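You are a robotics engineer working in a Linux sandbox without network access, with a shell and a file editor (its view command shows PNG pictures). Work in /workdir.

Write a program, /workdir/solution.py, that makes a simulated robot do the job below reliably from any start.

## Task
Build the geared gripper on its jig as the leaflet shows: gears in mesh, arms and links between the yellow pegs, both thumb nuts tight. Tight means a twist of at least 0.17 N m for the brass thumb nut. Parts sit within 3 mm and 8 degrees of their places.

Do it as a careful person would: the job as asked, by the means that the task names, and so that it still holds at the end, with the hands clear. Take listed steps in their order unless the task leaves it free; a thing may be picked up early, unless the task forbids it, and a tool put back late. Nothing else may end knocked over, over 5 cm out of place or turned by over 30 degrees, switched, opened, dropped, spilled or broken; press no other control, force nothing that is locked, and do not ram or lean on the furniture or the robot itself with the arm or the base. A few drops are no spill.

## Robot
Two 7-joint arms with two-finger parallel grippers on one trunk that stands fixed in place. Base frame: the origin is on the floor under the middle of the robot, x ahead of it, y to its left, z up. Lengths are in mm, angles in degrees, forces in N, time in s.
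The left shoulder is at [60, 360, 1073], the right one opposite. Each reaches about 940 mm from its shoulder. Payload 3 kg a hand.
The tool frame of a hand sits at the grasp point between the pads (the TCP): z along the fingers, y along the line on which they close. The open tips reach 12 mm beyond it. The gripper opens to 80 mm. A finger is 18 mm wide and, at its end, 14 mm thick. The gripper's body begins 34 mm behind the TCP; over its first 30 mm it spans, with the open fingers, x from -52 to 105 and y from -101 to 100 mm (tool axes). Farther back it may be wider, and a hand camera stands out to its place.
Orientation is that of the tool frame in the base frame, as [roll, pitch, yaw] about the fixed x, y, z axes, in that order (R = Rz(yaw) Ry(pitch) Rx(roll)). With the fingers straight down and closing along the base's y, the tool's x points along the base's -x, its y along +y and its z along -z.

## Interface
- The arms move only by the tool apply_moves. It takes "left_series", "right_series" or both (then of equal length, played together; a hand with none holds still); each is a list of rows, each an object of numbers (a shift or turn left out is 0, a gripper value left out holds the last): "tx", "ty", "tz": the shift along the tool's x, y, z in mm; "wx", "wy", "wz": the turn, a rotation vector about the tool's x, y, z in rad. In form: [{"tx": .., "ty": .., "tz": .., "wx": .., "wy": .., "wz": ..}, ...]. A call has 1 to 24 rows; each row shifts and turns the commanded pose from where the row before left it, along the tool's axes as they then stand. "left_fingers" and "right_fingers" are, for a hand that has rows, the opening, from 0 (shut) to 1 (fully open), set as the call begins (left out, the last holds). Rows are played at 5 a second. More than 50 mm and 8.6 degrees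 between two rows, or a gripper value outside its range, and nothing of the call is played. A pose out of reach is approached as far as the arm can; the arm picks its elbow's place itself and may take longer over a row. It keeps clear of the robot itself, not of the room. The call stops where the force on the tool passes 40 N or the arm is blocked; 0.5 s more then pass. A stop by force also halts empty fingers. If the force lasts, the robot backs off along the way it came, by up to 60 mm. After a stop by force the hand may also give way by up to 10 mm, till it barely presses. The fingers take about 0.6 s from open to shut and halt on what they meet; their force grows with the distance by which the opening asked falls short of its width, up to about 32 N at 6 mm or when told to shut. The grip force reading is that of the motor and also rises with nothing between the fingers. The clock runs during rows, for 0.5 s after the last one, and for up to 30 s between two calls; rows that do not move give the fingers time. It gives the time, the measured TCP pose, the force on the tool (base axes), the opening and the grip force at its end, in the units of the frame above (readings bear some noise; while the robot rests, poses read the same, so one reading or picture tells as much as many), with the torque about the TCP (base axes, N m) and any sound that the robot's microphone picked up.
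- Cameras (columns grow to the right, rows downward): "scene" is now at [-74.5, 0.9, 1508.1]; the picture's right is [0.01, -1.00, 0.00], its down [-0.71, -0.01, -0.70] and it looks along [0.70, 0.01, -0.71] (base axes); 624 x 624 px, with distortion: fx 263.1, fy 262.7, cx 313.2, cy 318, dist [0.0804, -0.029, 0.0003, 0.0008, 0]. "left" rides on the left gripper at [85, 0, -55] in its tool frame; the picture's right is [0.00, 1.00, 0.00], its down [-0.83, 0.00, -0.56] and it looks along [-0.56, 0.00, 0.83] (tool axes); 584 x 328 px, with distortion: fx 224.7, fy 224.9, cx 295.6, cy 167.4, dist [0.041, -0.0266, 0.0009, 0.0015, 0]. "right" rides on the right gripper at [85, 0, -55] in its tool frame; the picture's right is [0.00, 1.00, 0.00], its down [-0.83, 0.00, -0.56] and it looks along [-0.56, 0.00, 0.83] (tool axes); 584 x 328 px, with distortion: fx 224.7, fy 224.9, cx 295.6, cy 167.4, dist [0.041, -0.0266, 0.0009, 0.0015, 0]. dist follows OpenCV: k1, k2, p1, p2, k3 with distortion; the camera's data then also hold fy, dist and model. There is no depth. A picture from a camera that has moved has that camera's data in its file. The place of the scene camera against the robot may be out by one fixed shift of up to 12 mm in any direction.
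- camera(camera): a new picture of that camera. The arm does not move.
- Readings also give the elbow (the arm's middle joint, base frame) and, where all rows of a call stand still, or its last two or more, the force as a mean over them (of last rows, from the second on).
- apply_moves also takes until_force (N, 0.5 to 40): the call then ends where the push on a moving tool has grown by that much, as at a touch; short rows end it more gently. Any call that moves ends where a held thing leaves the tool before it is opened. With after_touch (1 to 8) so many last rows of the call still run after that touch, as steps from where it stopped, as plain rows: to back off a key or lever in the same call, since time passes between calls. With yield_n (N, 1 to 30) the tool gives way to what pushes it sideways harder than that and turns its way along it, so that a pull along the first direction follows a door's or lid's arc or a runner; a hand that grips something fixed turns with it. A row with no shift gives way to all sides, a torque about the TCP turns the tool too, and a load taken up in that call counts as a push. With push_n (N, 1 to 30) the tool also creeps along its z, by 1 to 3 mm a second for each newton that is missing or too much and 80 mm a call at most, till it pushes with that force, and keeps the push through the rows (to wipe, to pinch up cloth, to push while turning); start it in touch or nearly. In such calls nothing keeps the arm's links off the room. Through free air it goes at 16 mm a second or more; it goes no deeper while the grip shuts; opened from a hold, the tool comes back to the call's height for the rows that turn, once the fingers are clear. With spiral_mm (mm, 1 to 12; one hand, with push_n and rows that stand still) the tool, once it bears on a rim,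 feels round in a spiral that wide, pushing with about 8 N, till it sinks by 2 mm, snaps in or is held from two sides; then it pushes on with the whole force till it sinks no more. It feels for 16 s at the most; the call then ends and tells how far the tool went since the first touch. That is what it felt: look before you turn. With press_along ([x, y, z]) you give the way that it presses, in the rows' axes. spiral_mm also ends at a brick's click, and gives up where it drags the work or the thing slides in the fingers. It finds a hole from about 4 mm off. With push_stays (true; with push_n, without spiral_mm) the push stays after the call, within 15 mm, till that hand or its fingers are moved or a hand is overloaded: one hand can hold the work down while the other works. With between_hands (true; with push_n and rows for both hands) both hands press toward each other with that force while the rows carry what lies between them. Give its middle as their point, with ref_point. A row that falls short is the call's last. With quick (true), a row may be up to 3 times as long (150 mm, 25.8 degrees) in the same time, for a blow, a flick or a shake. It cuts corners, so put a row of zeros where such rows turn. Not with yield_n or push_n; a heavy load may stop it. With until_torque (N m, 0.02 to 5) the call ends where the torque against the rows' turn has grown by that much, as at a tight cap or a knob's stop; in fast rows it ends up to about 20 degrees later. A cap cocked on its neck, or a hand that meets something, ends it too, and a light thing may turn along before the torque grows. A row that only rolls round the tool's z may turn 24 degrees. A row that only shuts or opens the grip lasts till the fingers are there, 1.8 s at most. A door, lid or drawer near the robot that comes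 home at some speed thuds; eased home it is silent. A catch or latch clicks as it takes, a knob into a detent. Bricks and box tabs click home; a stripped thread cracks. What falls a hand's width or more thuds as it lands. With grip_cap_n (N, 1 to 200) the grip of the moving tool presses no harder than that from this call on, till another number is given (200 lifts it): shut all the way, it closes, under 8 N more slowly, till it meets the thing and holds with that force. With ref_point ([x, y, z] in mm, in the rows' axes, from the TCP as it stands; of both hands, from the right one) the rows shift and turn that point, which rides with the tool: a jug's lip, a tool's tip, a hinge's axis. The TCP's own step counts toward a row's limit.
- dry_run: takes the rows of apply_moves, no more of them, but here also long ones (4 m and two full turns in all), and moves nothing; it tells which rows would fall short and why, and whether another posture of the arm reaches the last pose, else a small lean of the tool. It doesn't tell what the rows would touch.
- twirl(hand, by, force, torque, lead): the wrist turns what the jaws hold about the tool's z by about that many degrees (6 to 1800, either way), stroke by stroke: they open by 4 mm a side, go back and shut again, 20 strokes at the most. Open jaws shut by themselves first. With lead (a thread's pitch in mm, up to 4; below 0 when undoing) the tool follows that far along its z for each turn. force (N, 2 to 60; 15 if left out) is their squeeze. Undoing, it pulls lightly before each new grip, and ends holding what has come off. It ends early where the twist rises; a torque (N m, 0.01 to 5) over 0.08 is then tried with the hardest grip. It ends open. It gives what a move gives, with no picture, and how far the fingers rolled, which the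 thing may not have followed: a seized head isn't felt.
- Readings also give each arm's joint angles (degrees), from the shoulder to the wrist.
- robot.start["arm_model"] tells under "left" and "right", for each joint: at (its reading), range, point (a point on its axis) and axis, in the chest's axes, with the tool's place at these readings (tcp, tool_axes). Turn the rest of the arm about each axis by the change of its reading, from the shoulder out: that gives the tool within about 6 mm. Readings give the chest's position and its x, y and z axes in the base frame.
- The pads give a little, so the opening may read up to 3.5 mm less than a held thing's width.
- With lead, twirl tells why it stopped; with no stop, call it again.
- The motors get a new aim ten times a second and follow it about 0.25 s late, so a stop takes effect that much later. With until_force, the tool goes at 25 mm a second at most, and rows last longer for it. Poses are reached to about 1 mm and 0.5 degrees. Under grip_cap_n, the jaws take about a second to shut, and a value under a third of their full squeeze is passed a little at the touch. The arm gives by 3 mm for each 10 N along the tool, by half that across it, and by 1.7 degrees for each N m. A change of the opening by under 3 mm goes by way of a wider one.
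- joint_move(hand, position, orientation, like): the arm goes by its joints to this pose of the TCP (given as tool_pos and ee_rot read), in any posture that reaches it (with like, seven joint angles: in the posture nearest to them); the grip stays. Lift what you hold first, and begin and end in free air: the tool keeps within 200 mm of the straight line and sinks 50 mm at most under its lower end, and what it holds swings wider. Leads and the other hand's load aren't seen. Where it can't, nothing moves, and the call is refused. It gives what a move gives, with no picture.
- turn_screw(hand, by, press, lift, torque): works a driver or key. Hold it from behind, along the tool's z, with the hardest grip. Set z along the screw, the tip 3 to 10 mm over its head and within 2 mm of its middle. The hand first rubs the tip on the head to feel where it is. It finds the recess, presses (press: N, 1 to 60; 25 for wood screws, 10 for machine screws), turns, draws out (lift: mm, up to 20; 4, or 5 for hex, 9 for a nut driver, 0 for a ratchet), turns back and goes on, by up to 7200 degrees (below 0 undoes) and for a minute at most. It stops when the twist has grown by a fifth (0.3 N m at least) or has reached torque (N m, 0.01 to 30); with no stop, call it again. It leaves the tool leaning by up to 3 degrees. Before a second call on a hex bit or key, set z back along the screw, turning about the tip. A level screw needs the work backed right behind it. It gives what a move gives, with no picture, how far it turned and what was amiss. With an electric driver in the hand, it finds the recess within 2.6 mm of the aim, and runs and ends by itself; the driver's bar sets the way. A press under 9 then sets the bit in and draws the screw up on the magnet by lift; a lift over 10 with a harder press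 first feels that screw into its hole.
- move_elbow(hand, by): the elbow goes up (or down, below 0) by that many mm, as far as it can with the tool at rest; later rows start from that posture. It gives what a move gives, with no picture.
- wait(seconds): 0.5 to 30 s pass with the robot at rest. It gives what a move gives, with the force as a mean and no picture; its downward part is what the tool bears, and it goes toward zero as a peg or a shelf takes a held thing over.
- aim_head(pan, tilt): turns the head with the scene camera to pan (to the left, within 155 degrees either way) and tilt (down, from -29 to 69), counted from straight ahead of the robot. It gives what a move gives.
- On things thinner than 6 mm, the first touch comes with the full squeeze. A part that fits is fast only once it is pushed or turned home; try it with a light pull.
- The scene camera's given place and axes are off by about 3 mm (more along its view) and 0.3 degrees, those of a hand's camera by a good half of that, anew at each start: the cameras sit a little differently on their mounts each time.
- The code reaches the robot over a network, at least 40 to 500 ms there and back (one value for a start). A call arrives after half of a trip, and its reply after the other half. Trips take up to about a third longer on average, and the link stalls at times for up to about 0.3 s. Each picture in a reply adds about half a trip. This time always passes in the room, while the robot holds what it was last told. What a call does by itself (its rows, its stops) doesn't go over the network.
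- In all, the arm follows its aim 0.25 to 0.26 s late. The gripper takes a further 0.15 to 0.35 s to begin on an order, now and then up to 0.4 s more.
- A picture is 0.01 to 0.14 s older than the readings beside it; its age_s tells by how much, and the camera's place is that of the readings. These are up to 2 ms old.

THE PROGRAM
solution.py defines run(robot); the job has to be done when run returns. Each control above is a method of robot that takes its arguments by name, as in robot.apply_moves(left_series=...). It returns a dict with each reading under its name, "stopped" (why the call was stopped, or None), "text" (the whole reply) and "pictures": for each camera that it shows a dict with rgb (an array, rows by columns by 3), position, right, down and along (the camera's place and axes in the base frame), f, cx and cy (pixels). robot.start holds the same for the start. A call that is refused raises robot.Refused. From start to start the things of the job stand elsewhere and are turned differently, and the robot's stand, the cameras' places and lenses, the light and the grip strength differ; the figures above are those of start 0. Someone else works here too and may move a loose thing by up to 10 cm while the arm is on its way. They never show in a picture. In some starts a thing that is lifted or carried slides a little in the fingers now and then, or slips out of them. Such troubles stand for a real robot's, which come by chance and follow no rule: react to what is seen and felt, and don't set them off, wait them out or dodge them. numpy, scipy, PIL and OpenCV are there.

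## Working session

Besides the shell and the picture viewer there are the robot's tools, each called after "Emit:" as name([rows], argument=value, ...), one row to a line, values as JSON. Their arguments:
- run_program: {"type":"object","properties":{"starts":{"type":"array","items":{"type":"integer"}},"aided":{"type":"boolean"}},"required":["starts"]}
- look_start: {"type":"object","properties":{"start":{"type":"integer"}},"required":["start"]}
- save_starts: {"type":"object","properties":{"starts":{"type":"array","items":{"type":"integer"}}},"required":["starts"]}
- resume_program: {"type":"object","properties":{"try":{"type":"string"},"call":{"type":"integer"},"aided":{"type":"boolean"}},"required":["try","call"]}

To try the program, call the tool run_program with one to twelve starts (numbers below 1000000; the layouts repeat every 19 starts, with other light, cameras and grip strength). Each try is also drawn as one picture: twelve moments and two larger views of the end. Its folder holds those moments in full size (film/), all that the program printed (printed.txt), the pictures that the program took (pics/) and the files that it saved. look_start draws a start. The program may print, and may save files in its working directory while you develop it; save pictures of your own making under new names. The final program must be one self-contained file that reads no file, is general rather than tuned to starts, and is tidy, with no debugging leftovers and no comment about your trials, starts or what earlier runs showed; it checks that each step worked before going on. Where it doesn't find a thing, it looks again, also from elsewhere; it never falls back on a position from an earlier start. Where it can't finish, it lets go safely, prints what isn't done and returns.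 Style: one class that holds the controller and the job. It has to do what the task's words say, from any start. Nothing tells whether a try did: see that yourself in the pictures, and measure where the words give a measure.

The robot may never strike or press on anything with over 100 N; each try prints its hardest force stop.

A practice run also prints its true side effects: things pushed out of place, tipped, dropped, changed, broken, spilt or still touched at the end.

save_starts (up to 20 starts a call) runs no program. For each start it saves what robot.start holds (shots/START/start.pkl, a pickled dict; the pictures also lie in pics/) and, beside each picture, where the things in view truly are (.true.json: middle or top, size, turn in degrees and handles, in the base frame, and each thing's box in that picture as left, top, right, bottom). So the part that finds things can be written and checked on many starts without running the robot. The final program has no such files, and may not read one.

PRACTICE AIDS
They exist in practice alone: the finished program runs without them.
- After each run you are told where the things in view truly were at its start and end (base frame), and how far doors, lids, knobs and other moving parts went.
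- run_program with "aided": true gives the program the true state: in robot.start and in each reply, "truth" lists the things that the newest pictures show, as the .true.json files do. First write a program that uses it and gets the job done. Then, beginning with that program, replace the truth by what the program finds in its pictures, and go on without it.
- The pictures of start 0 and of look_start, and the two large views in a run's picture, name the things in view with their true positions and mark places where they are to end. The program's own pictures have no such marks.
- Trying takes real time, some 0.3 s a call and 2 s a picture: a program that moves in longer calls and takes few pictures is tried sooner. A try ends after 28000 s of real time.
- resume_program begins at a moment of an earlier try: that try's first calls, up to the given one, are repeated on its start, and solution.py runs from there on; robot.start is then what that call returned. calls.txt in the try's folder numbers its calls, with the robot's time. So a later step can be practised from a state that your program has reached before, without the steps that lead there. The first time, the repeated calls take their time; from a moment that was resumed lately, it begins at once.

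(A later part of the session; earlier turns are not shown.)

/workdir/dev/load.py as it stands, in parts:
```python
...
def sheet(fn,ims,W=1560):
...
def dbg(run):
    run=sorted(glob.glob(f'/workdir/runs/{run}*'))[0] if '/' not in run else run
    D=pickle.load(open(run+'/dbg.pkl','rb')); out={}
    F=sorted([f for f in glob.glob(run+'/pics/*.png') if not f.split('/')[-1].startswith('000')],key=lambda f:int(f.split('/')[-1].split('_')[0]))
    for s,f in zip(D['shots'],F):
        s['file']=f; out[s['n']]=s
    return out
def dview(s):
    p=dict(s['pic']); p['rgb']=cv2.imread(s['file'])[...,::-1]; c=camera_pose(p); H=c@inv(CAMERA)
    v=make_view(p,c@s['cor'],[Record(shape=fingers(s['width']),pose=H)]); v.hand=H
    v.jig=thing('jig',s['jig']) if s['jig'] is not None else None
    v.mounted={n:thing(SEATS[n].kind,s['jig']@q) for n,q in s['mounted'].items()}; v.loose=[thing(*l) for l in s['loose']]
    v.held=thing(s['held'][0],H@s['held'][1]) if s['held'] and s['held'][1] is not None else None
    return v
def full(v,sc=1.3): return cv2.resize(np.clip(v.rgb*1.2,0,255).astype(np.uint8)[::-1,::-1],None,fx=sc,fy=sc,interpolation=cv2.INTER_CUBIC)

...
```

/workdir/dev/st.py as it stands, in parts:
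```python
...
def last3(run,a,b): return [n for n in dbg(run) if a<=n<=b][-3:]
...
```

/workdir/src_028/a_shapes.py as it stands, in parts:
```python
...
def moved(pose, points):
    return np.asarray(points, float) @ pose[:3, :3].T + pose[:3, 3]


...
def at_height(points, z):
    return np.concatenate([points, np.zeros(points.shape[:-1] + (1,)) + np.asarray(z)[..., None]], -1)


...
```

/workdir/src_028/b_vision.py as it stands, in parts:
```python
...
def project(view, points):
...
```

Emit:
run_program(starts=[38,39,41,42,43,44,45,46,47,48,49,50])

```text
start 38: the program ran to its end; ended at 796 s after 465 calls; force stops 0; side effects: none; picture: runs/030_start38/film.png
truly, at the start (base frame, mm): gear arm middle [641.0, 85.0, 750.0], turned 166.0 degrees; straight link middle [609.0, -183.0, 750.0], turned -20.0 degrees; left jaw middle [750.0, -207.0, 751.0], turned -81.0 degrees; gear arm middle [631.0, 200.0, 750.0], turned -16.0 degrees; straight link middle [609.0, -245.0, 750.0], turned -12.0 degrees; right jaw middle [711.0, -296.0, 751.0], turned 105.0 degrees; drive pinion middle [617.0, -294.0, 753.0], turned 19.0 degrees; cover plate middle [772.0, 65.0, 744.0], turned -88.0 degrees; brass thumb nut middle [752.0, 197.0, 747.0], turned -175.0 degrees; brass thumb nut middle [789.0, 147.0, 747.0], turned 169.0 degrees; ink pad middle [650.0, -500.0, 808.0], turned -90.0 degrees; gripper jig middle [717.0, -60.0, 762.0], turned -90.0 degrees; blue lead middle [653.0, 345.0, 743.0]; blue plug middle [742.0, 319.0, 746.0], turned -90.0 degrees; rubber stamp middle [810.0, -490.0, 839.0], turned -90.0 degrees; gripper leaflet middle [888.0, -60.0, 889.0], turned -90.0 degrees
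truly, at the end (base frame, mm): gear arm middle [692.0, -32.0, 768.0], turned 37.0 degrees; left jaw middle [754.0, -26.0, 777.0], turned -90.0 degrees; gear arm middle [692.0, -89.0, 768.0], turned -36.0 degrees; straight link middle [733.0, -82.0, 768.0], turned -36.0 degrees; right jaw middle [754.0, -93.0, 777.0], turned -90.0 degrees; drive pinion middle [648.0, -81.0, 771.0], turned 135.0 degrees; cover plate middle [679.0, -61.0, 770.0], turned -90.0 degrees; brass thumb nut middle [702.0, -60.0, 782.0], turned -141.0 degrees; brass thumb nut middle [648.0, -47.0, 782.0], turned -153.0 degrees; ink pad middle [650.0, -500.0, 808.0], turned -90.0 degrees; red lead middle [654.0, 475.0, 743.0]; test card middle [630.0, -670.0, 800.0], turned -85.0 degrees; blue lead middle [653.0, 345.0, 743.0]; red plug middle [740.0, 449.0, 746.0], turned -90.0 degrees; red plug middle [740.0, 501.0, 746.0], turned -90.0 degrees; blue plug middle [742.0, 371.0, 746.0], turned -90.0 degrees
front nut: tight with 0.26 N m after 6.1 turns
rear nut: tight with 0.28 N m after 6.1 turns
the gripper is built

start 39: the program ran to its end; ended at 1058 s after 598 calls; force stops 0; side effects: none; picture: runs/030_start39/film.png
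truly, at the start (base frame, mm): gear arm middle [585.0, 188.0, 750.0], turned -170.0 degrees; straight link middle [561.0, -62.0, 750.0], turned 4.0 degrees; left jaw middle [712.0, -104.0, 751.0], turned -69.0 degrees; gear arm middle [596.0, 296.0, 750.0], turned 12.0 degrees; straight link middle [599.0, -142.0, 750.0], turned 83.0 degrees; right jaw middle [693.0, -212.0, 751.0], turned -86.0 degrees; drive pinion middle [623.0, -75.0, 753.0], turned 180.0 degrees; cover plate middle [722.0, 169.0, 744.0], turned -85.0 degrees; brass thumb nut middle [686.0, 283.0, 747.0], turned 177.0 degrees; brass thumb nut middle [746.0, 269.0, 747.0], turned -153.0 degrees; rubber stamp middle [760.0, -390.0, 839.0], turned -90.0 degrees; ink pad middle [600.0, -400.0, 808.0], turned -90.0 degrees; blue lead middle [603.0, 445.0, 743.0]; nail brush middle [780.0, -550.0, 817.0], turned -100.0 degrees; test card middle [580.0, -570.0, 800.0], turned -85.0 degrees; blue plug middle [692.0, 419.0, 746.0], turned -90.0 degrees
truly, at the end (base frame, mm): gear arm middle [642.0, 69.0, 768.0], turned 38.0 degrees; straight link middle [682.0, 63.0, 768.0], turned 38.0 degrees; left jaw middle [704.0, 73.0, 777.0], turned -91.0 degrees; gear arm middle [642.0, 11.0, 768.0], turned -38.0 degrees; straight link middle [682.0, 18.0, 768.0], turned -38.0 degrees; right jaw middle [703.0, 7.0, 777.0], turned -89.0 degrees; drive pinion middle [597.0, 21.0, 771.0], turned -179.0 degrees; cover plate middle [630.0, 40.0, 770.0], turned -90.0 degrees; brass thumb nut middle [652.0, 40.0, 782.0], turned 151.0 degrees; brass thumb nut middle [598.0, 54.0, 782.0], turned -61.0 degrees; ink pad middle [600.0, -400.0, 808.0], turned -90.0 degrees; test card middle [580.0, -570.0, 800.0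], turned -85.0 degrees; blue lead middle [603.0, 445.0, 743.0]; red lead middle [604.0, 575.0, 743.0]; blue plug middle [692.0, 471.0, 746.0], turned -90.0 degrees; blue plug middle [692.0, 419.0, 746.0], turned -90.0 degrees
the link slipped out of the fingers
the nut slipped out of the fingers
front nut: tight with 0.26 N m after 6.1 turns
rear nut: tight with 0.30 N m after 6.1 turns
the gripper is built

start 41: the program ran to its end; ended at 1058 s after 593 calls; force stops 0; side effects: none; picture: runs/030_start41/film.png
truly, at the start (base frame, mm): gear arm middle [644.0, 66.0, 750.0], turned -1.0 degrees; straight link middle [655.0, -166.0, 750.0], turned 22.0 degrees; left jaw middle [753.0, -177.0, 751.0], turned -83.0 degrees; gear arm middle [633.0, 138.0, 750.0], turned -162.0 degrees; straight link middle [619.0, -263.0, 750.0], turned -16.0 degrees; right jaw middle [727.0, -280.0, 751.0], turned -107.0 degrees; drive pinion middle [713.0, -346.0, 753.0], turned 84.0 degrees; cover plate middle [630.0, 252.0, 744.0], turned 162.0 degrees; brass thumb nut middle [736.0, 129.0, 747.0], turned 140.0 degrees; brass thumb nut middle [727.0, 73.0, 747.0], turned 159.0 degrees; ink pad middle [650.0, -500.0, 808.0], turned -90.0 degrees; blue lead middle [653.0, 345.0, 743.0]; blue plug middle [742.0, 319.0, 746.0], turned -90.0 degrees; gripper leaflet middle [884.0, -47.0, 889.0], turned -90.0 degrees; gripper jig middle [717.0, -60.0, 762.0], turned -90.0 degrees; blue plug middle [742.0, 371.0, 746.0], turned -90.0 degrees
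truly, at the end (base frame, mm): gear arm middle [693.0, -88.0, 768.0], turned -37.0 degrees; straight link middle [733.0, -37.0, 768.0], turned 39.0 degrees; left jaw middle [755.0, -24.0, 777.0], turned -89.0 degrees; gear arm middle [693.0, -31.0, 768.0], turned 38.0 degrees; straight link middle [733.0, -82.0, 768.0], turned -37.0 degrees; right jaw middle [754.0, -93.0, 777.0], turned -90.0 degrees; drive pinion middle [648.0, -80.0, 771.0], turned -132.0 degrees; cover plate middle [681.0, -60.0, 770.0], turned -90.0 degrees; brass thumb nut middle [648.0, -46.0, 782.0], turned -157.0 degrees; brass thumb nut middle [702.0, -60.0, 782.0], turned -140.0 degrees; ink pad middle [650.0, -500.0, 808.0], turned -90.0 degrees; red lead middle [654.0, 475.0, 743.0]; test card middle [630.0, -670.0, 800.0], turned -85.0 degrees; blue lead middle [653.0, 345.0, 743.0]; red plug middle [740.0, 449.0, 746.0], turned -90.0 degrees; red plug middle [740.0, 501.0, 746.0], turned -90.0 degrees
front nut: tight with 0.33 N m after 6.1 turns
rear nut: tight with 0.26 N m after 6.1 turns
the gripper is built

start 42: the program ran to its end; ended at 1107 s after 603 calls; force stops 0; side effects: none; picture: runs/030_start42/film.png
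truly, at the start (base frame, mm): gear arm middle [687.0, 232.0, 750.0], turned 151.0 degrees; straight link middle [721.0, 0.0, 750.0], turned 4.0 degrees; left jaw middle [804.0, -57.0, 751.0], turned 79.0 degrees; gear arm middle [730.0, 354.0, 750.0], turned 27.0 degrees; straight link middle [683.0, -69.0, 750.0], turned 5.0 degrees; right jaw middle [809.0, -158.0, 751.0], turned 52.0 degrees; drive pinion middle [703.0, -152.0, 753.0], turned -170.0 degrees; cover plate middle [801.0, 204.0, 744.0], turned -88.0 degrees; brass thumb nut middle [805.0, 284.0, 747.0], turned -137.0 degrees; brass thumb nut middle [887.0, 354.0, 747.0], turned -162.0 degrees; ink pad middle [700.0, -350.0, 808.0], turned -90.0 degrees; rubber stamp middle [860.0, -340.0, 839.0], turned -90.0 degrees; gripper jig middle [767.0, 90.0, 762.0], turned -90.0 degrees; blue lead middle [703.0, 495.0, 743.0]; blue plug middle [792.0, 469.0, 746.0], turned -90.0 degrees; test card middle [680.0, -520.0, 800.0], turned -85.0 degrees
truly, at the end (base frame, mm): gear arm middle [745.0, 65.0, 768.0], turned -35.0 degrees; straight link middle [785.0, 73.0, 768.0], turned -34.0 degrees; left jaw middle [805.0, 129.0, 777.0], turned -88.0 degrees; gear arm middle [743.0, 122.0, 768.0], turned 40.0 degrees; straight link middle [783.0, 117.0, 768.0], turned 40.0 degrees; right jaw middle [807.0, 63.0, 777.0], turned -87.0 degrees; drive pinion middle [700.0, 71.0, 771.0], turned -87.0 degrees; cover plate middle [732.0, 93.0, 770.0], turned -87.0 degrees; brass thumb nut middle [754.0, 94.0, 782.0], turned -84.0 degrees; brass thumb nut middle [699.0, 105.0, 782.0], turned -116.0 degrees; test card middle [680.0, -520.0, 800.0], turned -85.0 degrees; ink pad middle [700.0, -350.0, 808.0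], turned -90.0 degrees; blue lead middle [703.0, 495.0, 743.0]
the right jaw met something over its place
front nut: tight with 0.26 N m after 6.1 turns
rear nut: tight with 0.28 N m after 6.1 turns
the gripper is built

start 43: the program ran to its end; ended at 1124 s after 594 calls; force stops 0; side effects: none; picture: runs/030_start43/film.png
truly, at the start (base frame, mm): gear arm middle [588.0, 123.0, 750.0], turned 8.0 degrees; straight link middle [599.0, -107.0, 750.0], turned -16.0 degrees; left jaw middle [722.0, -181.0, 751.0], turned -87.0 degrees; gear arm middle [708.0, 241.0, 750.0], turned -27.0 degrees; straight link middle [576.0, -178.0, 750.0], turned 6.0 degrees; right jaw middle [722.0, -287.0, 751.0], turned -98.0 degrees; drive pinion middle [637.0, -264.0, 753.0], turned 57.0 degrees; cover plate middle [728.0, 144.0, 744.0], turned -97.0 degrees; brass thumb nut middle [629.0, 270.0, 747.0], turned 95.0 degrees; brass thumb nut middle [839.0, 243.0, 747.0], turned -106.0 degrees; ink pad middle [600.0, -450.0, 808.0], turned -90.0 degrees; rubber stamp middle [760.0, -440.0, 839.0], turned -90.0 degrees; blue plug middle [692.0, 369.0, 746.0], turned -90.0 degrees; gripper jig middle [667.0, -10.0, 762.0], turned -90.0 degrees; blue lead middle [603.0, 395.0, 743.0]; gripper leaflet middle [843.0, -29.0, 889.0], turned -90.0 degrees
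truly, at the end (base frame, mm): gear arm middle [643.0, 18.0, 768.0], turned 37.0 degrees; straight link middle [683.0, -33.0, 768.0], turned -36.0 degrees; left jaw middle [705.0, 23.0, 777.0], turned -90.0 degrees; gear arm middle [643.0, -39.0, 768.0], turned -37.0 degrees; straight link middle [683.0, 12.0, 768.0], turned 37.0 degrees; right jaw middle [704.0, -43.0, 777.0], turned -88.0 degrees; drive pinion middle [598.0, -31.0, 771.0], turned 137.0 degrees; cover plate middle [629.0, -11.0, 770.0], turned -90.0 degrees; brass thumb nut middle [652.0, -10.0, 782.0], turned 146.0 degrees; brass thumb nut middle [598.0, 3.0, 782.0], turned -9.0 degrees; ink pad middle [600.0, -450.0, 808.0], turned -90.0 degrees; test card middle [580.0, -620.0, 800.0], turned -85.0 degrees; red lead middle [604.0, 525.0, 743.0]; blue lead middle [603.0, 395.0, 743.0]; red plug middle [690.0, 499.0, 746.0], turned -90.0 degrees; blue plug middle [692.0, 421.0, 746.0], turned -90.0 degrees
the gear arm slipped out of the fingers
front nut: tight with 0.32 N m after 6.2 turns
rear nut: tight with 0.25 N m after 6.2 turns
the gripper is built

start 44: the program ran to its end; ended at 996 s after 553 calls; force stops 0; side effects: none; picture: runs/030_start44/film.png
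truly, at the start (base frame, mm): gear arm middle [573.0, 119.0, 750.0], turned -12.0 degrees; straight link middle [599.0, -137.0, 750.0], turned 0.0 degrees; left jaw middle [715.0, -128.0, 751.0], turned -96.0 degrees; gear arm middle [560.0, 229.0, 750.0], turned 83.0 degrees; straight link middle [619.0, -232.0, 750.0], turned 14.0 degrees; right jaw middle [719.0, -235.0, 751.0], turned 57.0 degrees; drive pinion middle [553.0, -199.0, 753.0], turned 29.0 degrees; cover plate middle [713.0, 141.0, 744.0], turned -78.0 degrees; brass thumb nut middle [695.0, 234.0, 747.0], turned 90.0 degrees; brass thumb nut middle [765.0, 245.0, 747.0], turned 152.0 degrees; ink pad middle [600.0, -450.0, 808.0], turned -90.0 degrees; gripper leaflet middle [838.0, -10.0, 889.0], turned -90.0 degrees; blue plug middle [692.0, 369.0, 746.0], turned -90.0 degrees; gripper jig middle [667.0, -10.0, 762.0], turned -90.0 degrees; blue lead middle [603.0, 395.0, 743.0]; blue plug middle [692.0, 421.0, 746.0], turned -90.0 degrees
truly, at the end (base frame, mm): gear arm middle [643.0, 19.0, 768.0], turned 37.0 degrees; straight link middle [683.0, 13.0, 768.0], turned 37.0 degrees; left jaw middle [705.0, 24.0, 777.0], turned -90.0 degrees; gear arm middle [643.0, -38.0, 768.0], turned -37.0 degrees; straight link middle [683.0, -32.0, 768.0], turned -36.0 degrees; right jaw middle [705.0, -42.0, 777.0], turned -90.0 degrees; drive pinion middle [597.0, -30.0, 771.0], turned 45.0 degrees; cover plate middle [631.0, -9.0, 770.0], turned -90.0 degrees; brass thumb nut middle [652.0, -10.0, 782.0], turned 120.0 degrees; brass thumb nut middle [598.0, 5.0, 782.0], turned 102.0 degrees; ink pad middle [600.0, -450.0, 808.0], turned -90.0 degrees; test card middle [580.0, -620.0, 800.0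], turned -85.0 degrees; red lead middle [604.0, 525.0, 743.0]; blue lead middle [603.0, 395.0, 743.0]; red plug middle [690.0, 499.0, 746.0], turned -90.0 degrees; blue plug middle [692.0, 421.0, 746.0], turned -90.0 degrees
the link slipped out of the fingers
front nut: tight with 0.27 N m after 6.1 turns
rear nut: tight with 0.32 N m after 6.1 turns
the gripper is built

start 45: the program ran to its end; ended at 926 s after 541 calls; force stops 0; side effects: none; picture: runs/030_start45/film.png
truly, at the start (base frame, mm): gear arm middle [616.0, 137.0, 750.0], turned 10.0 degrees; straight link middle [662.0, -134.0, 750.0], turned 5.0 degrees; left jaw middle [644.0, -273.0, 751.0], turned 113.0 degrees; gear arm middle [648.0, 270.0, 750.0], turned 23.0 degrees; straight link middle [631.0, -190.0, 750.0], turned -162.0 degrees; right jaw middle [769.0, -159.0, 751.0], turned 53.0 degrees; drive pinion middle [583.0, -35.0, 753.0], turned 118.0 degrees; cover plate middle [767.0, 121.0, 744.0], turned -76.0 degrees; brass thumb nut middle [757.0, 226.0, 747.0], turned 169.0 degrees; brass thumb nut middle [833.0, 234.0, 747.0], turned 175.0 degrees; ink pad middle [650.0, -450.0, 808.0], turned -90.0 degrees; gripper jig middle [717.0, -10.0, 762.0], turned -90.0 degrees; gripper leaflet middle [888.0, -10.0, 889.0], turned -90.0 degrees; blue plug middle [742.0, 369.0, 746.0], turned -90.0 degrees; blue lead middle [653.0, 395.0, 743.0]; rubber stamp middle [810.0, -440.0, 839.0], turned -90.0 degrees
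truly, at the end (base frame, mm): gear arm middle [693.0, 19.0, 768.0], turned 36.0 degrees; straight link middle [733.0, -32.0, 768.0], turned -36.0 degrees; left jaw middle [755.0, 22.0, 777.0], turned -92.0 degrees; gear arm middle [693.0, -39.0, 768.0], turned -37.0 degrees; straight link middle [733.0, 12.0, 768.0], turned 36.0 degrees; right jaw middle [755.0, -42.0, 777.0], turned -89.0 degrees; drive pinion middle [648.0, -30.0, 771.0], turned 135.0 degrees; cover plate middle [681.0, -10.0, 770.0], turned -90.0 degrees; brass thumb nut middle [702.0, -10.0, 782.0], turned -169.0 degrees; brass thumb nut middle [648.0, 4.0, 782.0], turned -132.0 degrees; ink pad middle [650.0, -450.0, 808.0], turned -90.0 degrees; test card middle [630.0, -620.0, 800.0], turned -85.0 degrees; red lead middle [654.0, 525.0, 743.0]; blue lead middle [653.0, 395.0, 743.0]; red plug middle [740.0, 499.0, 746.0], turned -90.0 degrees; blue plug middle [742.0, 421.0, 746.0], turned -90.0 degrees
front nut: tight with 0.28 N m after 6.1 turns
rear nut: tight with 0.28 N m after 6.1 turns
the gripper is built

start 46: the program ran to its end; ended at 870 s after 493 calls; force stops 0; side effects: none; picture: runs/030_start46/film.png
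truly, at the start (base frame, mm): gear arm middle [587.0, 97.0, 750.0], turned -2.0 degrees; straight link middle [619.0, -122.0, 750.0], turned 12.0 degrees; left jaw middle [716.0, -179.0, 751.0], turned 75.0 degrees; gear arm middle [608.0, 215.0, 750.0], turned 15.0 degrees; straight link middle [565.0, -204.0, 750.0], turned -27.0 degrees; right jaw middle [662.0, -262.0, 751.0], turned -72.0 degrees; drive pinion middle [541.0, -101.0, 753.0], turned 100.0 degrees; cover plate middle [715.0, 122.0, 744.0], turned -73.0 degrees; brass thumb nut middle [704.0, 215.0, 747.0], turned 16.0 degrees; brass thumb nut middle [764.0, 255.0, 747.0], turned -179.0 degrees; blue plug middle [692.0, 369.0, 746.0], turned -90.0 degrees; ink pad middle [600.0, -450.0, 808.0], turned -90.0 degrees; blue lead middle [603.0, 395.0, 743.0]; blue plug middle [692.0, 421.0, 746.0], turned -90.0 degrees; rubber stamp middle [760.0, -440.0, 839.0], turned -90.0 degrees; gripper leaflet middle [842.0, 9.0, 889.0], turned -91.0 degrees
truly, at the end (base frame, mm): gear arm middle [643.0, 20.0, 768.0], turned 37.0 degrees; straight link middle [683.0, 13.0, 768.0], turned 37.0 degrees; left jaw middle [705.0, 24.0, 777.0], turned -92.0 degrees; gear arm middle [642.0, -38.0, 768.0], turned -38.0 degrees; straight link middle [682.0, -32.0, 768.0], turned -39.0 degrees; right jaw middle [704.0, -43.0, 777.0], turned -90.0 degrees; drive pinion middle [597.0, -29.0, 771.0], turned 136.0 degrees; cover plate middle [629.0, -9.0, 770.0], turned -90.0 degrees; brass thumb nut middle [652.0, -9.0, 782.0], turned 74.0 degrees; brass thumb nut middle [598.0, 5.0, 782.0], turned -57.0 degrees; ink pad middle [600.0, -450.0, 808.0], turned -90.0 degrees; test card middle [580.0, -620.0, 800.0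], turned -85.0 degrees; red lead middle [604.0, 525.0, 743.0]; blue lead middle [603.0, 395.0, 743.0]; red plug middle [690.0, 499.0, 746.0], turned -90.0 degrees; blue plug middle [692.0, 421.0, 746.0], turned -90.0 degrees
front nut: tight with 0.28 N m after 6.1 turns
rear nut: tight with 0.28 N m after 6.1 turns
the gripper is built

start 47: the program ran to its end; ended at 1042 s after 577 calls; force stops 0; side effects: none; picture: runs/030_start47/film.png
truly, at the start (base frame, mm): gear arm middle [565.0, 184.0, 750.0], turned -4.0 degrees; straight link middle [721.0, -49.0, 750.0], turned 3.0 degrees; left jaw middle [706.0, -157.0, 751.0], turned 160.0 degrees; gear arm middle [601.0, 294.0, 750.0], turned -25.0 degrees; straight link middle [636.0, -70.0, 750.0], turned -17.0 degrees; right jaw middle [557.0, -196.0, 751.0], turned -39.0 degrees; drive pinion middle [800.0, -221.0, 753.0], turned -157.0 degrees; cover plate middle [710.0, 157.0, 744.0], turned -84.0 degrees; brass thumb nut middle [707.0, 272.0, 747.0], turned 100.0 degrees; brass thumb nut middle [749.0, 322.0, 747.0], turned -158.0 degrees; ink pad middle [600.0, -400.0, 808.0], turned -90.0 degrees; rubber stamp middle [760.0, -390.0, 839.0], turned -90.0 degrees; blue plug middle [692.0, 419.0, 746.0], turned -90.0 degrees; blue lead middle [603.0, 445.0, 743.0]; blue plug middle [692.0, 471.0, 746.0], turned -90.0 degrees; gripper jig middle [667.0, 40.0, 762.0], turned -90.0 degrees
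truly, at the end (base frame, mm): gear arm middle [641.0, 70.0, 768.0], turned 37.0 degrees; straight link middle [682.0, 18.0, 768.0], turned -37.0 degrees; left jaw middle [704.0, 74.0, 777.0], turned -91.0 degrees; gear arm middle [641.0, 12.0, 768.0], turned -37.0 degrees; straight link middle [682.0, 63.0, 768.0], turned 37.0 degrees; right jaw middle [703.0, 8.0, 777.0], turned -90.0 degrees; drive pinion middle [597.0, 21.0, 771.0], turned -44.0 degrees; cover plate middle [628.0, 41.0, 770.0], turned -90.0 degrees; brass thumb nut middle [651.0, 41.0, 782.0], turned 169.0 degrees; brass thumb nut middle [597.0, 55.0, 782.0], turned 148.0 degrees; ink pad middle [600.0, -400.0, 808.0], turned -90.0 degrees; test card middle [580.0, -570.0, 800.0], turned -85.0 degrees; blue lead middle [603.0, 445.0, 743.0]; red lead middle [604.0, 575.0, 743.0]; blue plug middle [692.0, 471.0, 746.0], turned -90.0 degrees; blue plug middle [692.0, 419.0, 746.0], turned -90.0 degrees
the pinion slipped out of the fingers
front nut: tight with 0.27 N m after 6.1 turns
rear nut: tight with 0.28 N m after 6.1 turns
the gripper is built

start 48: the program ran to its end; ended at 2272 s after 1139 calls; force stops 0; side effects: none; picture: runs/030_start48/film.png
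truly, at the start (base frame, mm): gear arm middle [644.0, 81.0, 750.0], turned -27.0 degrees; straight link middle [697.0, -180.0, 750.0], turned 0.0 degrees; left jaw middle [584.0, -96.0, 751.0], turned -169.0 degrees; gear arm middle [638.0, 195.0, 750.0], turned -10.0 degrees; straight link middle [626.0, -230.0, 750.0], turned 174.0 degrees; right jaw middle [737.0, -283.0, 751.0], turned -130.0 degrees; drive pinion middle [646.0, -307.0, 753.0], turned -59.0 degrees; cover plate middle [768.0, 63.0, 744.0], turned -81.0 degrees; brass thumb nut middle [752.0, 159.0, 747.0], turned -178.0 degrees; brass thumb nut middle [714.0, 230.0, 747.0], turned 147.0 degrees; ink pad middle [650.0, -500.0, 808.0], turned -90.0 degrees; blue lead middle [653.0, 345.0, 743.0]; blue plug middle [742.0, 319.0, 746.0], turned -90.0 degrees; gripper jig middle [717.0, -60.0, 762.0], turned -90.0 degrees; blue plug middle [742.0, 371.0, 746.0], turned -90.0 degrees; rubber stamp middle [810.0, -490.0, 839.0], turned -90.0 degrees
truly, at the end (base frame, mm): gear arm middle [692.0, -31.0, 768.0], turned 39.0 degrees; straight link middle [733.0, -37.0, 768.0], turned 38.0 degrees; left jaw middle [753.0, -26.0, 777.0], turned -91.0 degrees; gear arm middle [693.0, -88.0, 768.0], turned -37.0 degrees; straight link middle [733.0, -82.0, 768.0], turned -37.0 degrees; right jaw middle [755.0, -92.0, 777.0], turned -89.0 degrees; drive pinion middle [648.0, -80.0, 771.0], turned 46.0 degrees; cover plate middle [681.0, -60.0, 770.0], turned -89.0 degrees; brass thumb nut middle [648.0, -46.0, 782.0], turned -96.0 degrees; brass thumb nut middle [702.0, -60.0, 782.0], turned -157.0 degrees; ink pad middle [650.0, -500.0, 808.0], turned -90.0 degrees; red lead middle [654.0, 475.0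, 743.0]; test card middle [630.0, -670.0, 800.0], turned -85.0 degrees; blue lead middle [653.0, 345.0, 743.0]; red plug middle [740.0, 449.0, 746.0], turned -90.0 degrees; red plug middle [740.0, 501.0, 746.0], turned -90.0 degrees
the fingers shut to 0.0 mm on the link
front nut: tight with 0.34 N m after 6.2 turns
the nut slipped out of the fingers
no nut is to be seen
no nut is to be seen
the nut slipped out of the fingers
the left hand falls short of [702.  71. 815.]
rear nut: tight with 0.28 N m after 6.1 turns
the gripper is built

start 49: the program ran to its end; ended at 1103 s after 639 calls; force stops 0; side effects: none; picture: runs/030_start49/film.png
truly, at the start (base frame, mm): gear arm middle [649.0, 134.0, 750.0], turned 4.0 degrees; straight link middle [644.0, -122.0, 750.0], turned -49.0 degrees; left jaw middle [750.0, -151.0, 751.0], turned -61.0 degrees; gear arm middle [648.0, 225.0, 750.0], turned 21.0 degrees; straight link middle [649.0, -229.0, 750.0], turned 170.0 degrees; right jaw middle [747.0, -257.0, 751.0], turned -16.0 degrees; drive pinion middle [582.0, -50.0, 753.0], turned 52.0 degrees; cover plate middle [762.0, 105.0, 744.0], turned -92.0 degrees; brass thumb nut middle [774.0, 183.0, 747.0], turned -174.0 degrees; brass thumb nut middle [738.0, 285.0, 747.0], turned 167.0 degrees; ink pad middle [650.0, -450.0, 808.0], turned -90.0 degrees; rubber stamp middle [810.0, -440.0, 839.0], turned -90.0 degrees; gripper jig middle [717.0, -10.0, 762.0], turned -90.0 degrees; blue lead middle [653.0, 395.0, 743.0]; blue plug middle [742.0, 369.0, 746.0], turned -90.0 degrees; gripper leaflet middle [888.0, -10.0, 889.0], turned -90.0 degrees
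truly, at the end (base frame, mm): gear arm middle [692.0, -39.0, 768.0], turned -39.0 degrees; straight link middle [734.0, 13.0, 768.0], turned 37.0 degrees; left jaw middle [756.0, 23.0, 777.0], turned -90.0 degrees; gear arm middle [693.0, 19.0, 768.0], turned 36.0 degrees; straight link middle [733.0, -33.0, 768.0], turned -39.0 degrees; right jaw middle [754.0, -44.0, 777.0], turned -90.0 degrees; drive pinion middle [648.0, -29.0, 771.0], turned 90.0 degrees; cover plate middle [680.0, -10.0, 770.0], turned -91.0 degrees; brass thumb nut middle [649.0, 5.0, 782.0], turned -113.0 degrees; brass thumb nut middle [702.0, -10.0, 782.0], turned -149.0 degrees; ink pad middle [650.0, -450.0, 808.0], turned -90.0 degrees; test card middle [630.0, -620.0, 800.0], turned -85.0 degrees; red lead middle [654.0, 525.0, 743.0]; blue lead middle [653.0, 395.0, 743.0]; red plug middle [740.0, 499.0, 746.0], turned -90.0 degrees; blue plug middle [742.0, 421.0, 746.0], turned -90.0 degrees
the left jaw does not go down
the right jaw slipped out of the fingers
front nut: tight with 0.24 N m after 6.2 turns
rear nut: tight with 0.24 N m after 6.2 turns
the gripper is built

start 50: the program ran to its end; ended at 889 s after 511 calls; force stops 0; side effects: none; picture: runs/030_start50/film.png
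truly, at the start (base frame, mm): gear arm middle [589.0, 130.0, 750.0], turned -9.0 degrees; straight link middle [589.0, -125.0, 750.0], turned 127.0 degrees; left jaw middle [662.0, -156.0, 751.0], turned 174.0 degrees; gear arm middle [590.0, 201.0, 750.0], turned 1.0 degrees; straight link middle [560.0, -201.0, 750.0], turned 6.0 degrees; right jaw middle [727.0, -250.0, 751.0], turned -179.0 degrees; drive pinion middle [811.0, -266.0, 753.0], turned 59.0 degrees; cover plate middle [706.0, 130.0, 744.0], turned -95.0 degrees; brass thumb nut middle [694.0, 204.0, 747.0], turned 147.0 degrees; brass thumb nut middle [620.0, 270.0, 747.0], turned -145.0 degrees; ink pad middle [600.0, -450.0, 808.0], turned -90.0 degrees; rubber stamp middle [760.0, -440.0, 839.0], turned -90.0 degrees; gripper jig middle [667.0, -10.0, 762.0], turned -90.0 degrees; gripper leaflet middle [838.0, -10.0, 889.0], turned -90.0 degrees; blue plug middle [692.0, 369.0, 746.0], turned -90.0 degrees; blue lead middle [603.0, 395.0, 743.0]
truly, at the end (base frame, mm): gear arm middle [643.0, -40.0, 768.0], turned -38.0 degrees; straight link middle [684.0, 12.0, 768.0], turned 37.0 degrees; left jaw middle [706.0, 22.0, 777.0], turned -90.0 degrees; gear arm middle [644.0, 18.0, 768.0], turned 37.0 degrees; straight link middle [684.0, -33.0, 768.0], turned -38.0 degrees; right jaw middle [705.0, -45.0, 777.0], turned -90.0 degrees; drive pinion middle [599.0, -31.0, 771.0], turned -179.0 degrees; cover plate middle [632.0, -11.0, 770.0], turned -90.0 degrees; brass thumb nut middle [599.0, 3.0, 782.0], turned -157.0 degrees; brass thumb nut middle [653.0, -11.0, 782.0], turned -94.0 degrees; ink pad middle [600.0, -450.0, 808.0], turned -90.0 degrees; test card middle [580.0, -620.0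, 800.0], turned -85.0 degrees; red lead middle [604.0, 525.0, 743.0]; blue lead middle [603.0, 395.0, 743.0]; red plug middle [690.0, 499.0, 746.0], turned -90.0 degrees; blue plug middle [692.0, 421.0, 746.0], turned -90.0 degrees
front nut: tight with 0.28 N m after 6.1 turns
rear nut: tight with 0.32 N m after 6.1 turns
the gripper is built
```

```bash
cd /workdir; grep -E "verified|inspected" runs/030_start38/log.txt | tail -4 | cut -c1-200; echo ==42; grep -B14 -A6 "met something" runs/030_start42/log.txt | grep -v "scan" | cut -c1-230; echo ==49; grep -B26 -A3 "does not go down" runs/030_start49/log.txt | grep -v "scan\|joints" | cut -c1-150 | awk 'NR<14 || NR>22'
```

```text
[ 366.2 #238] inspected ['right gear arm', 'pinion', 'left link', 'right link', 'left jaw', 'right jaw']
[ 366.2 #238] verified right jaw [0.87, 1.09, 0.0, -0.03, 0.0, 0.0]
[ 415.0 #266] inspected ['left jaw', 'right jaw', 'cover']
[ 415.0 #266] verified cover [-0.1, 0.41, 0.0, -0.08, 0.0, 0.0]
==42
[ 541.9 #304] plan right jaw right jaw left grasp [16.88, 5.5, 14.5, 18.05, 0.0, 0.0] at [728.69, -6.25, 754.02, -42.15, 0.0, 0.0] cost 1.1 open 23.2 direct
[ 553.0 #311]    fit measure_hold right jaw q 0.81 [0.32, 0.03, 0.0, 0.29, 0.0, 0.0]
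[ 553.0 #311]    fit measure_hold right jaw q 0.88 [0.04, 0.01, -0.1, -0.0, -0.33, 0.1]
[ 553.0 #311] held right jaw 13.5 [-17.64, -0.13, -14.75, -17.76, -0.1, -0.22] ref [-17.6, -0.13, -14.85, -17.76, -0.43, -0.12]
[ 558.6 #314]    joints left [785.55, 47.04, 809.52, 17.2] [15.2, 67.7, 16.0, 50.9, -16.7, 62.9, 46.3] elbow [365.0, 253.0, 1118.0]
[ 558.6 #315]    fit locate_jig jig q 0.81 [0.3, 1.32, 0.0, 1.32, 0.0, 0.0]
[ 558.6 #315]    fit check_hold right jaw q 0.13 [-0.13, -0.05, 2.38, 0.0, 1.3, -0.41]
[ 558.6 #315]    fit check_hold right jaw q 0.21 [-0.2, -0.04, -5.05, -0.07, -4.38, 1.41]
[ 558.6 #315]    fit check_hold right jaw q 0.12 [0.86, 0.29, -3.63, -0.03, -2.48, 0.79]
[ 558.6 #315]    fit check_hold right jaw q 0.14 [1.67, 0.55, -4.51, -0.52, -12.71, 4.15]
[ 558.6 #315]    fit check_hold right jaw q 0.17 [0.31, 0.1, -0.78, -0.01, -1.11, 0.35]
[ 558.6 #315] hold same [-17.64, -0.13, -14.75, -17.76, -0.1, -0.22] []
[ 562.7 #319]    reply TOUCH [] [786.7, 50.7, 799.3] F [0.2, 0.8, 0.0] T [-0.02, 0.03, -0.01]
the right jaw met something over its place
[ 564.5 #319] RECOVER
[ 565.6 #320] put down
[ 570.0 #322]    joints left [680.05, 197.04, 808.92, -11.9] [-4.8, 39.6, 20.5, 105.3, -21.1, 39.0, 16.1] elbow [320.0, 351.0, 1267.0]
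[ 572.2 #324]    joints left [679.25, 197.04, 808.92, -12.4] [-4.9, 39.5, 20.7, 105.5, -21.2, 38.9, 15.7] elbow [320.0, 350.0, 1269.0]
[ 572.2 #325]    reply TOUCH [] [679.4, 197.5, 768.8] F [-0.4, 0.6, 0.5] T [-0.02, -0.01, 0.0]
==49
[ 401.6 #251]    fit locate_jig jig q 0.83 [0.15, 0.37, 0.0, -0.01, 0.0, 0.0]
[ 401.6 #251]    fit check_hold left jaw q 0.07 [0.06, -0.02, 0.13, -0.0, -0.68, -0.22]
[ 401.6 #251]    fit check_hold left jaw q 0.10 [0.23, -0.07, -2.17, 0.02, -3.26, -1.06]
[ 401.6 #251]    fit check_hold left jaw q 0.06 [-0.25, 0.08, 0.95, 0.0, 0.15, 0.05]
[ 401.6 #251]    fit check_hold left jaw q 0.08 [-1.05, 0.34, -0.09, 0.08, 4.66, 1.52]
[ 401.6 #251]    fit check_hold left jaw q 0.11 [-0.11, 0.03, 0.03, 0.01, -2.43, -0.79]
[ 401.6 #251] hold same [-17.72, -0.05, -13.84, 18.05, 0.23, -0.16] []
[ 407.5 #256] over left jaw err [ 1.27 -0.48] lift 0.0 open 27.2
[ 407.5 #257]    reply TOUCH [] [735.8, 30.6, 791.7] F [0.2, 0.3, 0.9] T [0.01, 0.01, 0.02]
[ 410.2 #259]    reply TOUCH [] [735.1, 31.1, 791.5] F [0.2, -0.4, 0.0] T [0.03, -0.01, -0.03]
[ 413.4 #261]    reply TOUCH [] [734.3, 31.9, 791.5] F [0.1, 0.4, 0.5] T [-0.01, 0.0, -0.01]
[ 416.9 #263]    reply TOUCH [] [734.7, 31.7, 791.7] F [0.1, -0.5, 0.3] T [-0.01, 0.01, -0.01]
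[ 420.6 #265]    reply TOUCH [] [734.6, 30.8, 791.4] F [0.6, -0.2, 0.3] T [0.02, 0.01, -0.02]
[ 454.1 #285]    reply TOUCH [] [733.4, 30.4, 791.4] F [0.2, -0.6, 1.7] T [-0.02, 0.04, 0.01]
[ 457.3 #287]    reply TOUCH [] [736.8, 32.0, 791.5] F [-0.4, 0.4, -0.1] T [-0.02, 0.01, 0.0]
[ 461.1 #289]    reply TOUCH [] [733.8, 32.1, 791.6] F [0.1, -0.3, 0.5] T [0.01, 0.05, -0.01]
the left jaw does not go down
[ 463.6 #289] RECOVER
[ 464.6 #290] put down
```

```bash
cd /workdir; awk '/front nut: tight/{f=1} f' runs/030_start48/log.txt | grep -E "HUNTED|grip |slipped|no nut|falls short|held |release|reply" | grep -v "out of reach" | head -44 | cut -c1-190
```

```text
[ 806.6 #398] held nut 23.4 [0.75, -0.24, -18.86, -0.0, 0.27, -0.18] ref [0.93, -0.24, -18.85, -0.0, -0.68, -0.18]
the nut slipped out of the fingers
[ 809.1 #399] release [749.97, 158.02, 818.15, -13.2, -0.3, 0.2] F [-0.3  0.   0.1] w 0.0
[ 826.6 #410] HUNTED nut None None []
[ 861.5 #422] HUNTED nut None None []
[ 971.3 #482] HUNTED nut None None []
[ 991.9 #494] HUNTED nut None None []
[1100.6 #554] HUNTED nut None None []
[1121.3 #566] HUNTED nut None None []
[1233.6 #628] HUNTED nut None None []
[1252.7 #640] HUNTED nut None None []
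no nut is to be seen
[1303.8 #665] release [676.56, -529.08, 1019.74, 29.8, 0.0, 0.2] F [-0.2  0.2  0.5] w 80.0
[1371.0 #704] HUNTED nut None None []
[1391.6 #717] HUNTED nut None None []
[1500.5 #777] HUNTED nut None None []
[1518.8 #788] HUNTED nut None None []
[1632.5 #850] HUNTED nut None None []
[1653.1 #863] HUNTED nut None None []
no nut is to be seen
[1701.3 #888] release [676.56, -529.88, 1021.64, 30.1, 0.1, -0.1] F [ 0.  -0.2  0.2] w 80.0
[1767.6 #927] HUNTED nut None None []
[1787.2 #939] HUNTED nut [758.74, 163.33, 739.92, -154.7, -22.7, -31.02] [761. 162. 743.] []
[1805.7 #941] grip left nut grasp [-4.91, 0.25, 17.21, 0.0, -30.0, 0.0] at [764.24, 159.59, 756.54, -26.82, 7.59, 3.66] open 37.0
[1814.2 #947] held nut 24.5 [-4.09, -0.28, -16.89, -0.05, 30.02, -0.1] ref [-3.46, -0.28, -17.5, -0.05, 26.01, -0.1]
[1820.1 #949]    reply stopped in row 7 (left hand): the held thing left the tool; the commanded pose is now the measured one [] [696.6, 70.1, 813.4] F [-0.6, -0.1, 0.2] T [0.01, 0.02, 0.02]
the nut slipped out of the fingers
[1822.6 #949] release [695.87, 70.02, 813.15, -29.7, -29.7, -0.1] F [-0.6 -0.1  0.2] w 0.0
[1840.4 #960] HUNTED nut [674.45, 18.45, 754.37, 85.19, -1.27, 179.39] [675.  19. 750.] []
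[1855.8 #962] grip left nut grasp [0.14, 0.07, -1.69, 180.0, 0.0, 180.0] at [674.51, 18.55, 756.06, -94.81, 1.27, 0.61] open 31.0
[1864.0 #968] held nut 23.5 [0.34, -0.1, -1.13, -180.0, 0.08, -179.7] ref [0.19, -0.1, -0.96, -180.0, 1.31, -179.7]
the left hand falls short of [702.  71. 815.]
[1886.0 #979]    reply TOUCH [] [703.0, 70.3, 762.9] F [0.6, -0.3, 1.1] T [0.0, 0.01, -0.01]
[1888.8 #979] release [702.27, 70.22, 762.65, 44.5, 49.9, -10.3] F [ 0.6 -0.3  1.1] w 23.4
[1906.6 #989] HUNTED nut [691.57, 53.88, 754.34, 148.03, 0.38, 179.71] [692.  54. 750.] []
[1923.9 #991] grip left nut grasp [2.56, 0.02, -2.38, 180.0, 30.0, 180.0] at [693.82, 55.06, 756.73, -152.07, -29.56, 0.21] open 31.0
[1932.3 #997] held nut 24.0 [1.62, -0.02, -2.71, -179.92, -29.94, 179.84] ref [2.17, -0.02, -3.89, -179.91, -35.97, 179.83]
[1952.9 #1004] release [680.57, 71.72, 759.55, 44.5, 50.0, 0.2] F [ 0.4  0.5 -0.2] w 23.9
[1970.3 #1014] HUNTED nut [681.29, 72.67, 752.77, -45.16, -6.57, 93.19] [678.  70. 753.] []
[1989.5 #1016] grip left nut grasp [7.99, -0.36, 10.87, 0.0, 75.0, 0.0] at [672.94, 65.05, 760.14, 47.0, -18.06, -6.91] open 37.0
[1997.9 #1022] held nut 23.7 [8.48, 0.32, -9.86, 0.95, -74.82, -0.98] ref [8.43, 0.32, -9.16, 0.87, -73.33, -0.9]
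[2013.1 #1028] release [702.37, 70.92, 757.85, 59.9, 49.9, 0.1] F [0.5 0.2 0.7] w 23.6
[2030.7 #1038] HUNTED nut [700.85, 68.12, 740.17, 158.24, 0.1, -0.4] [701.  68. 744.] []
[2057.9 #1051] held nut 23.9 [0.43, -0.2, -18.99, 0.0, 0.02, 0.11] ref [0.51, -0.2, -19.0, 0.0, -0.41, 0.11]
```

```bash
cd /workdir/dev; cat > n4.py <<'E'
from st import *
ims=[]
for run,ns in (('030_start42',(311,315)),('030_start49',(247,251))):
    D=dbg(run)
    for n in ns:
        n=max(k for k in D if k<=n); v=dview(D[n]); im=full(v,1.3).copy()
        if v.held:
            f=lambda p:np.round((np.array([584,328])-1-p+.5)*1.3-.5).astype(np.int32)
            for s in v.held.shape: cv2.polylines(im,[f(project(v,moved(v.held.pose,at_height(s.outline,s.high))))],True,(0,255,255),1)
        ims.append(im[:,180:580])
for n in last3('030_start48',0,410): 
    v=dview(dbg('030_start48')[n]); ims.append(full(v,1.3)[40:400,130:650])
sheet('/tmp/a.png',ims,1600)
E
python n4.py
```

```text
(no output)
```

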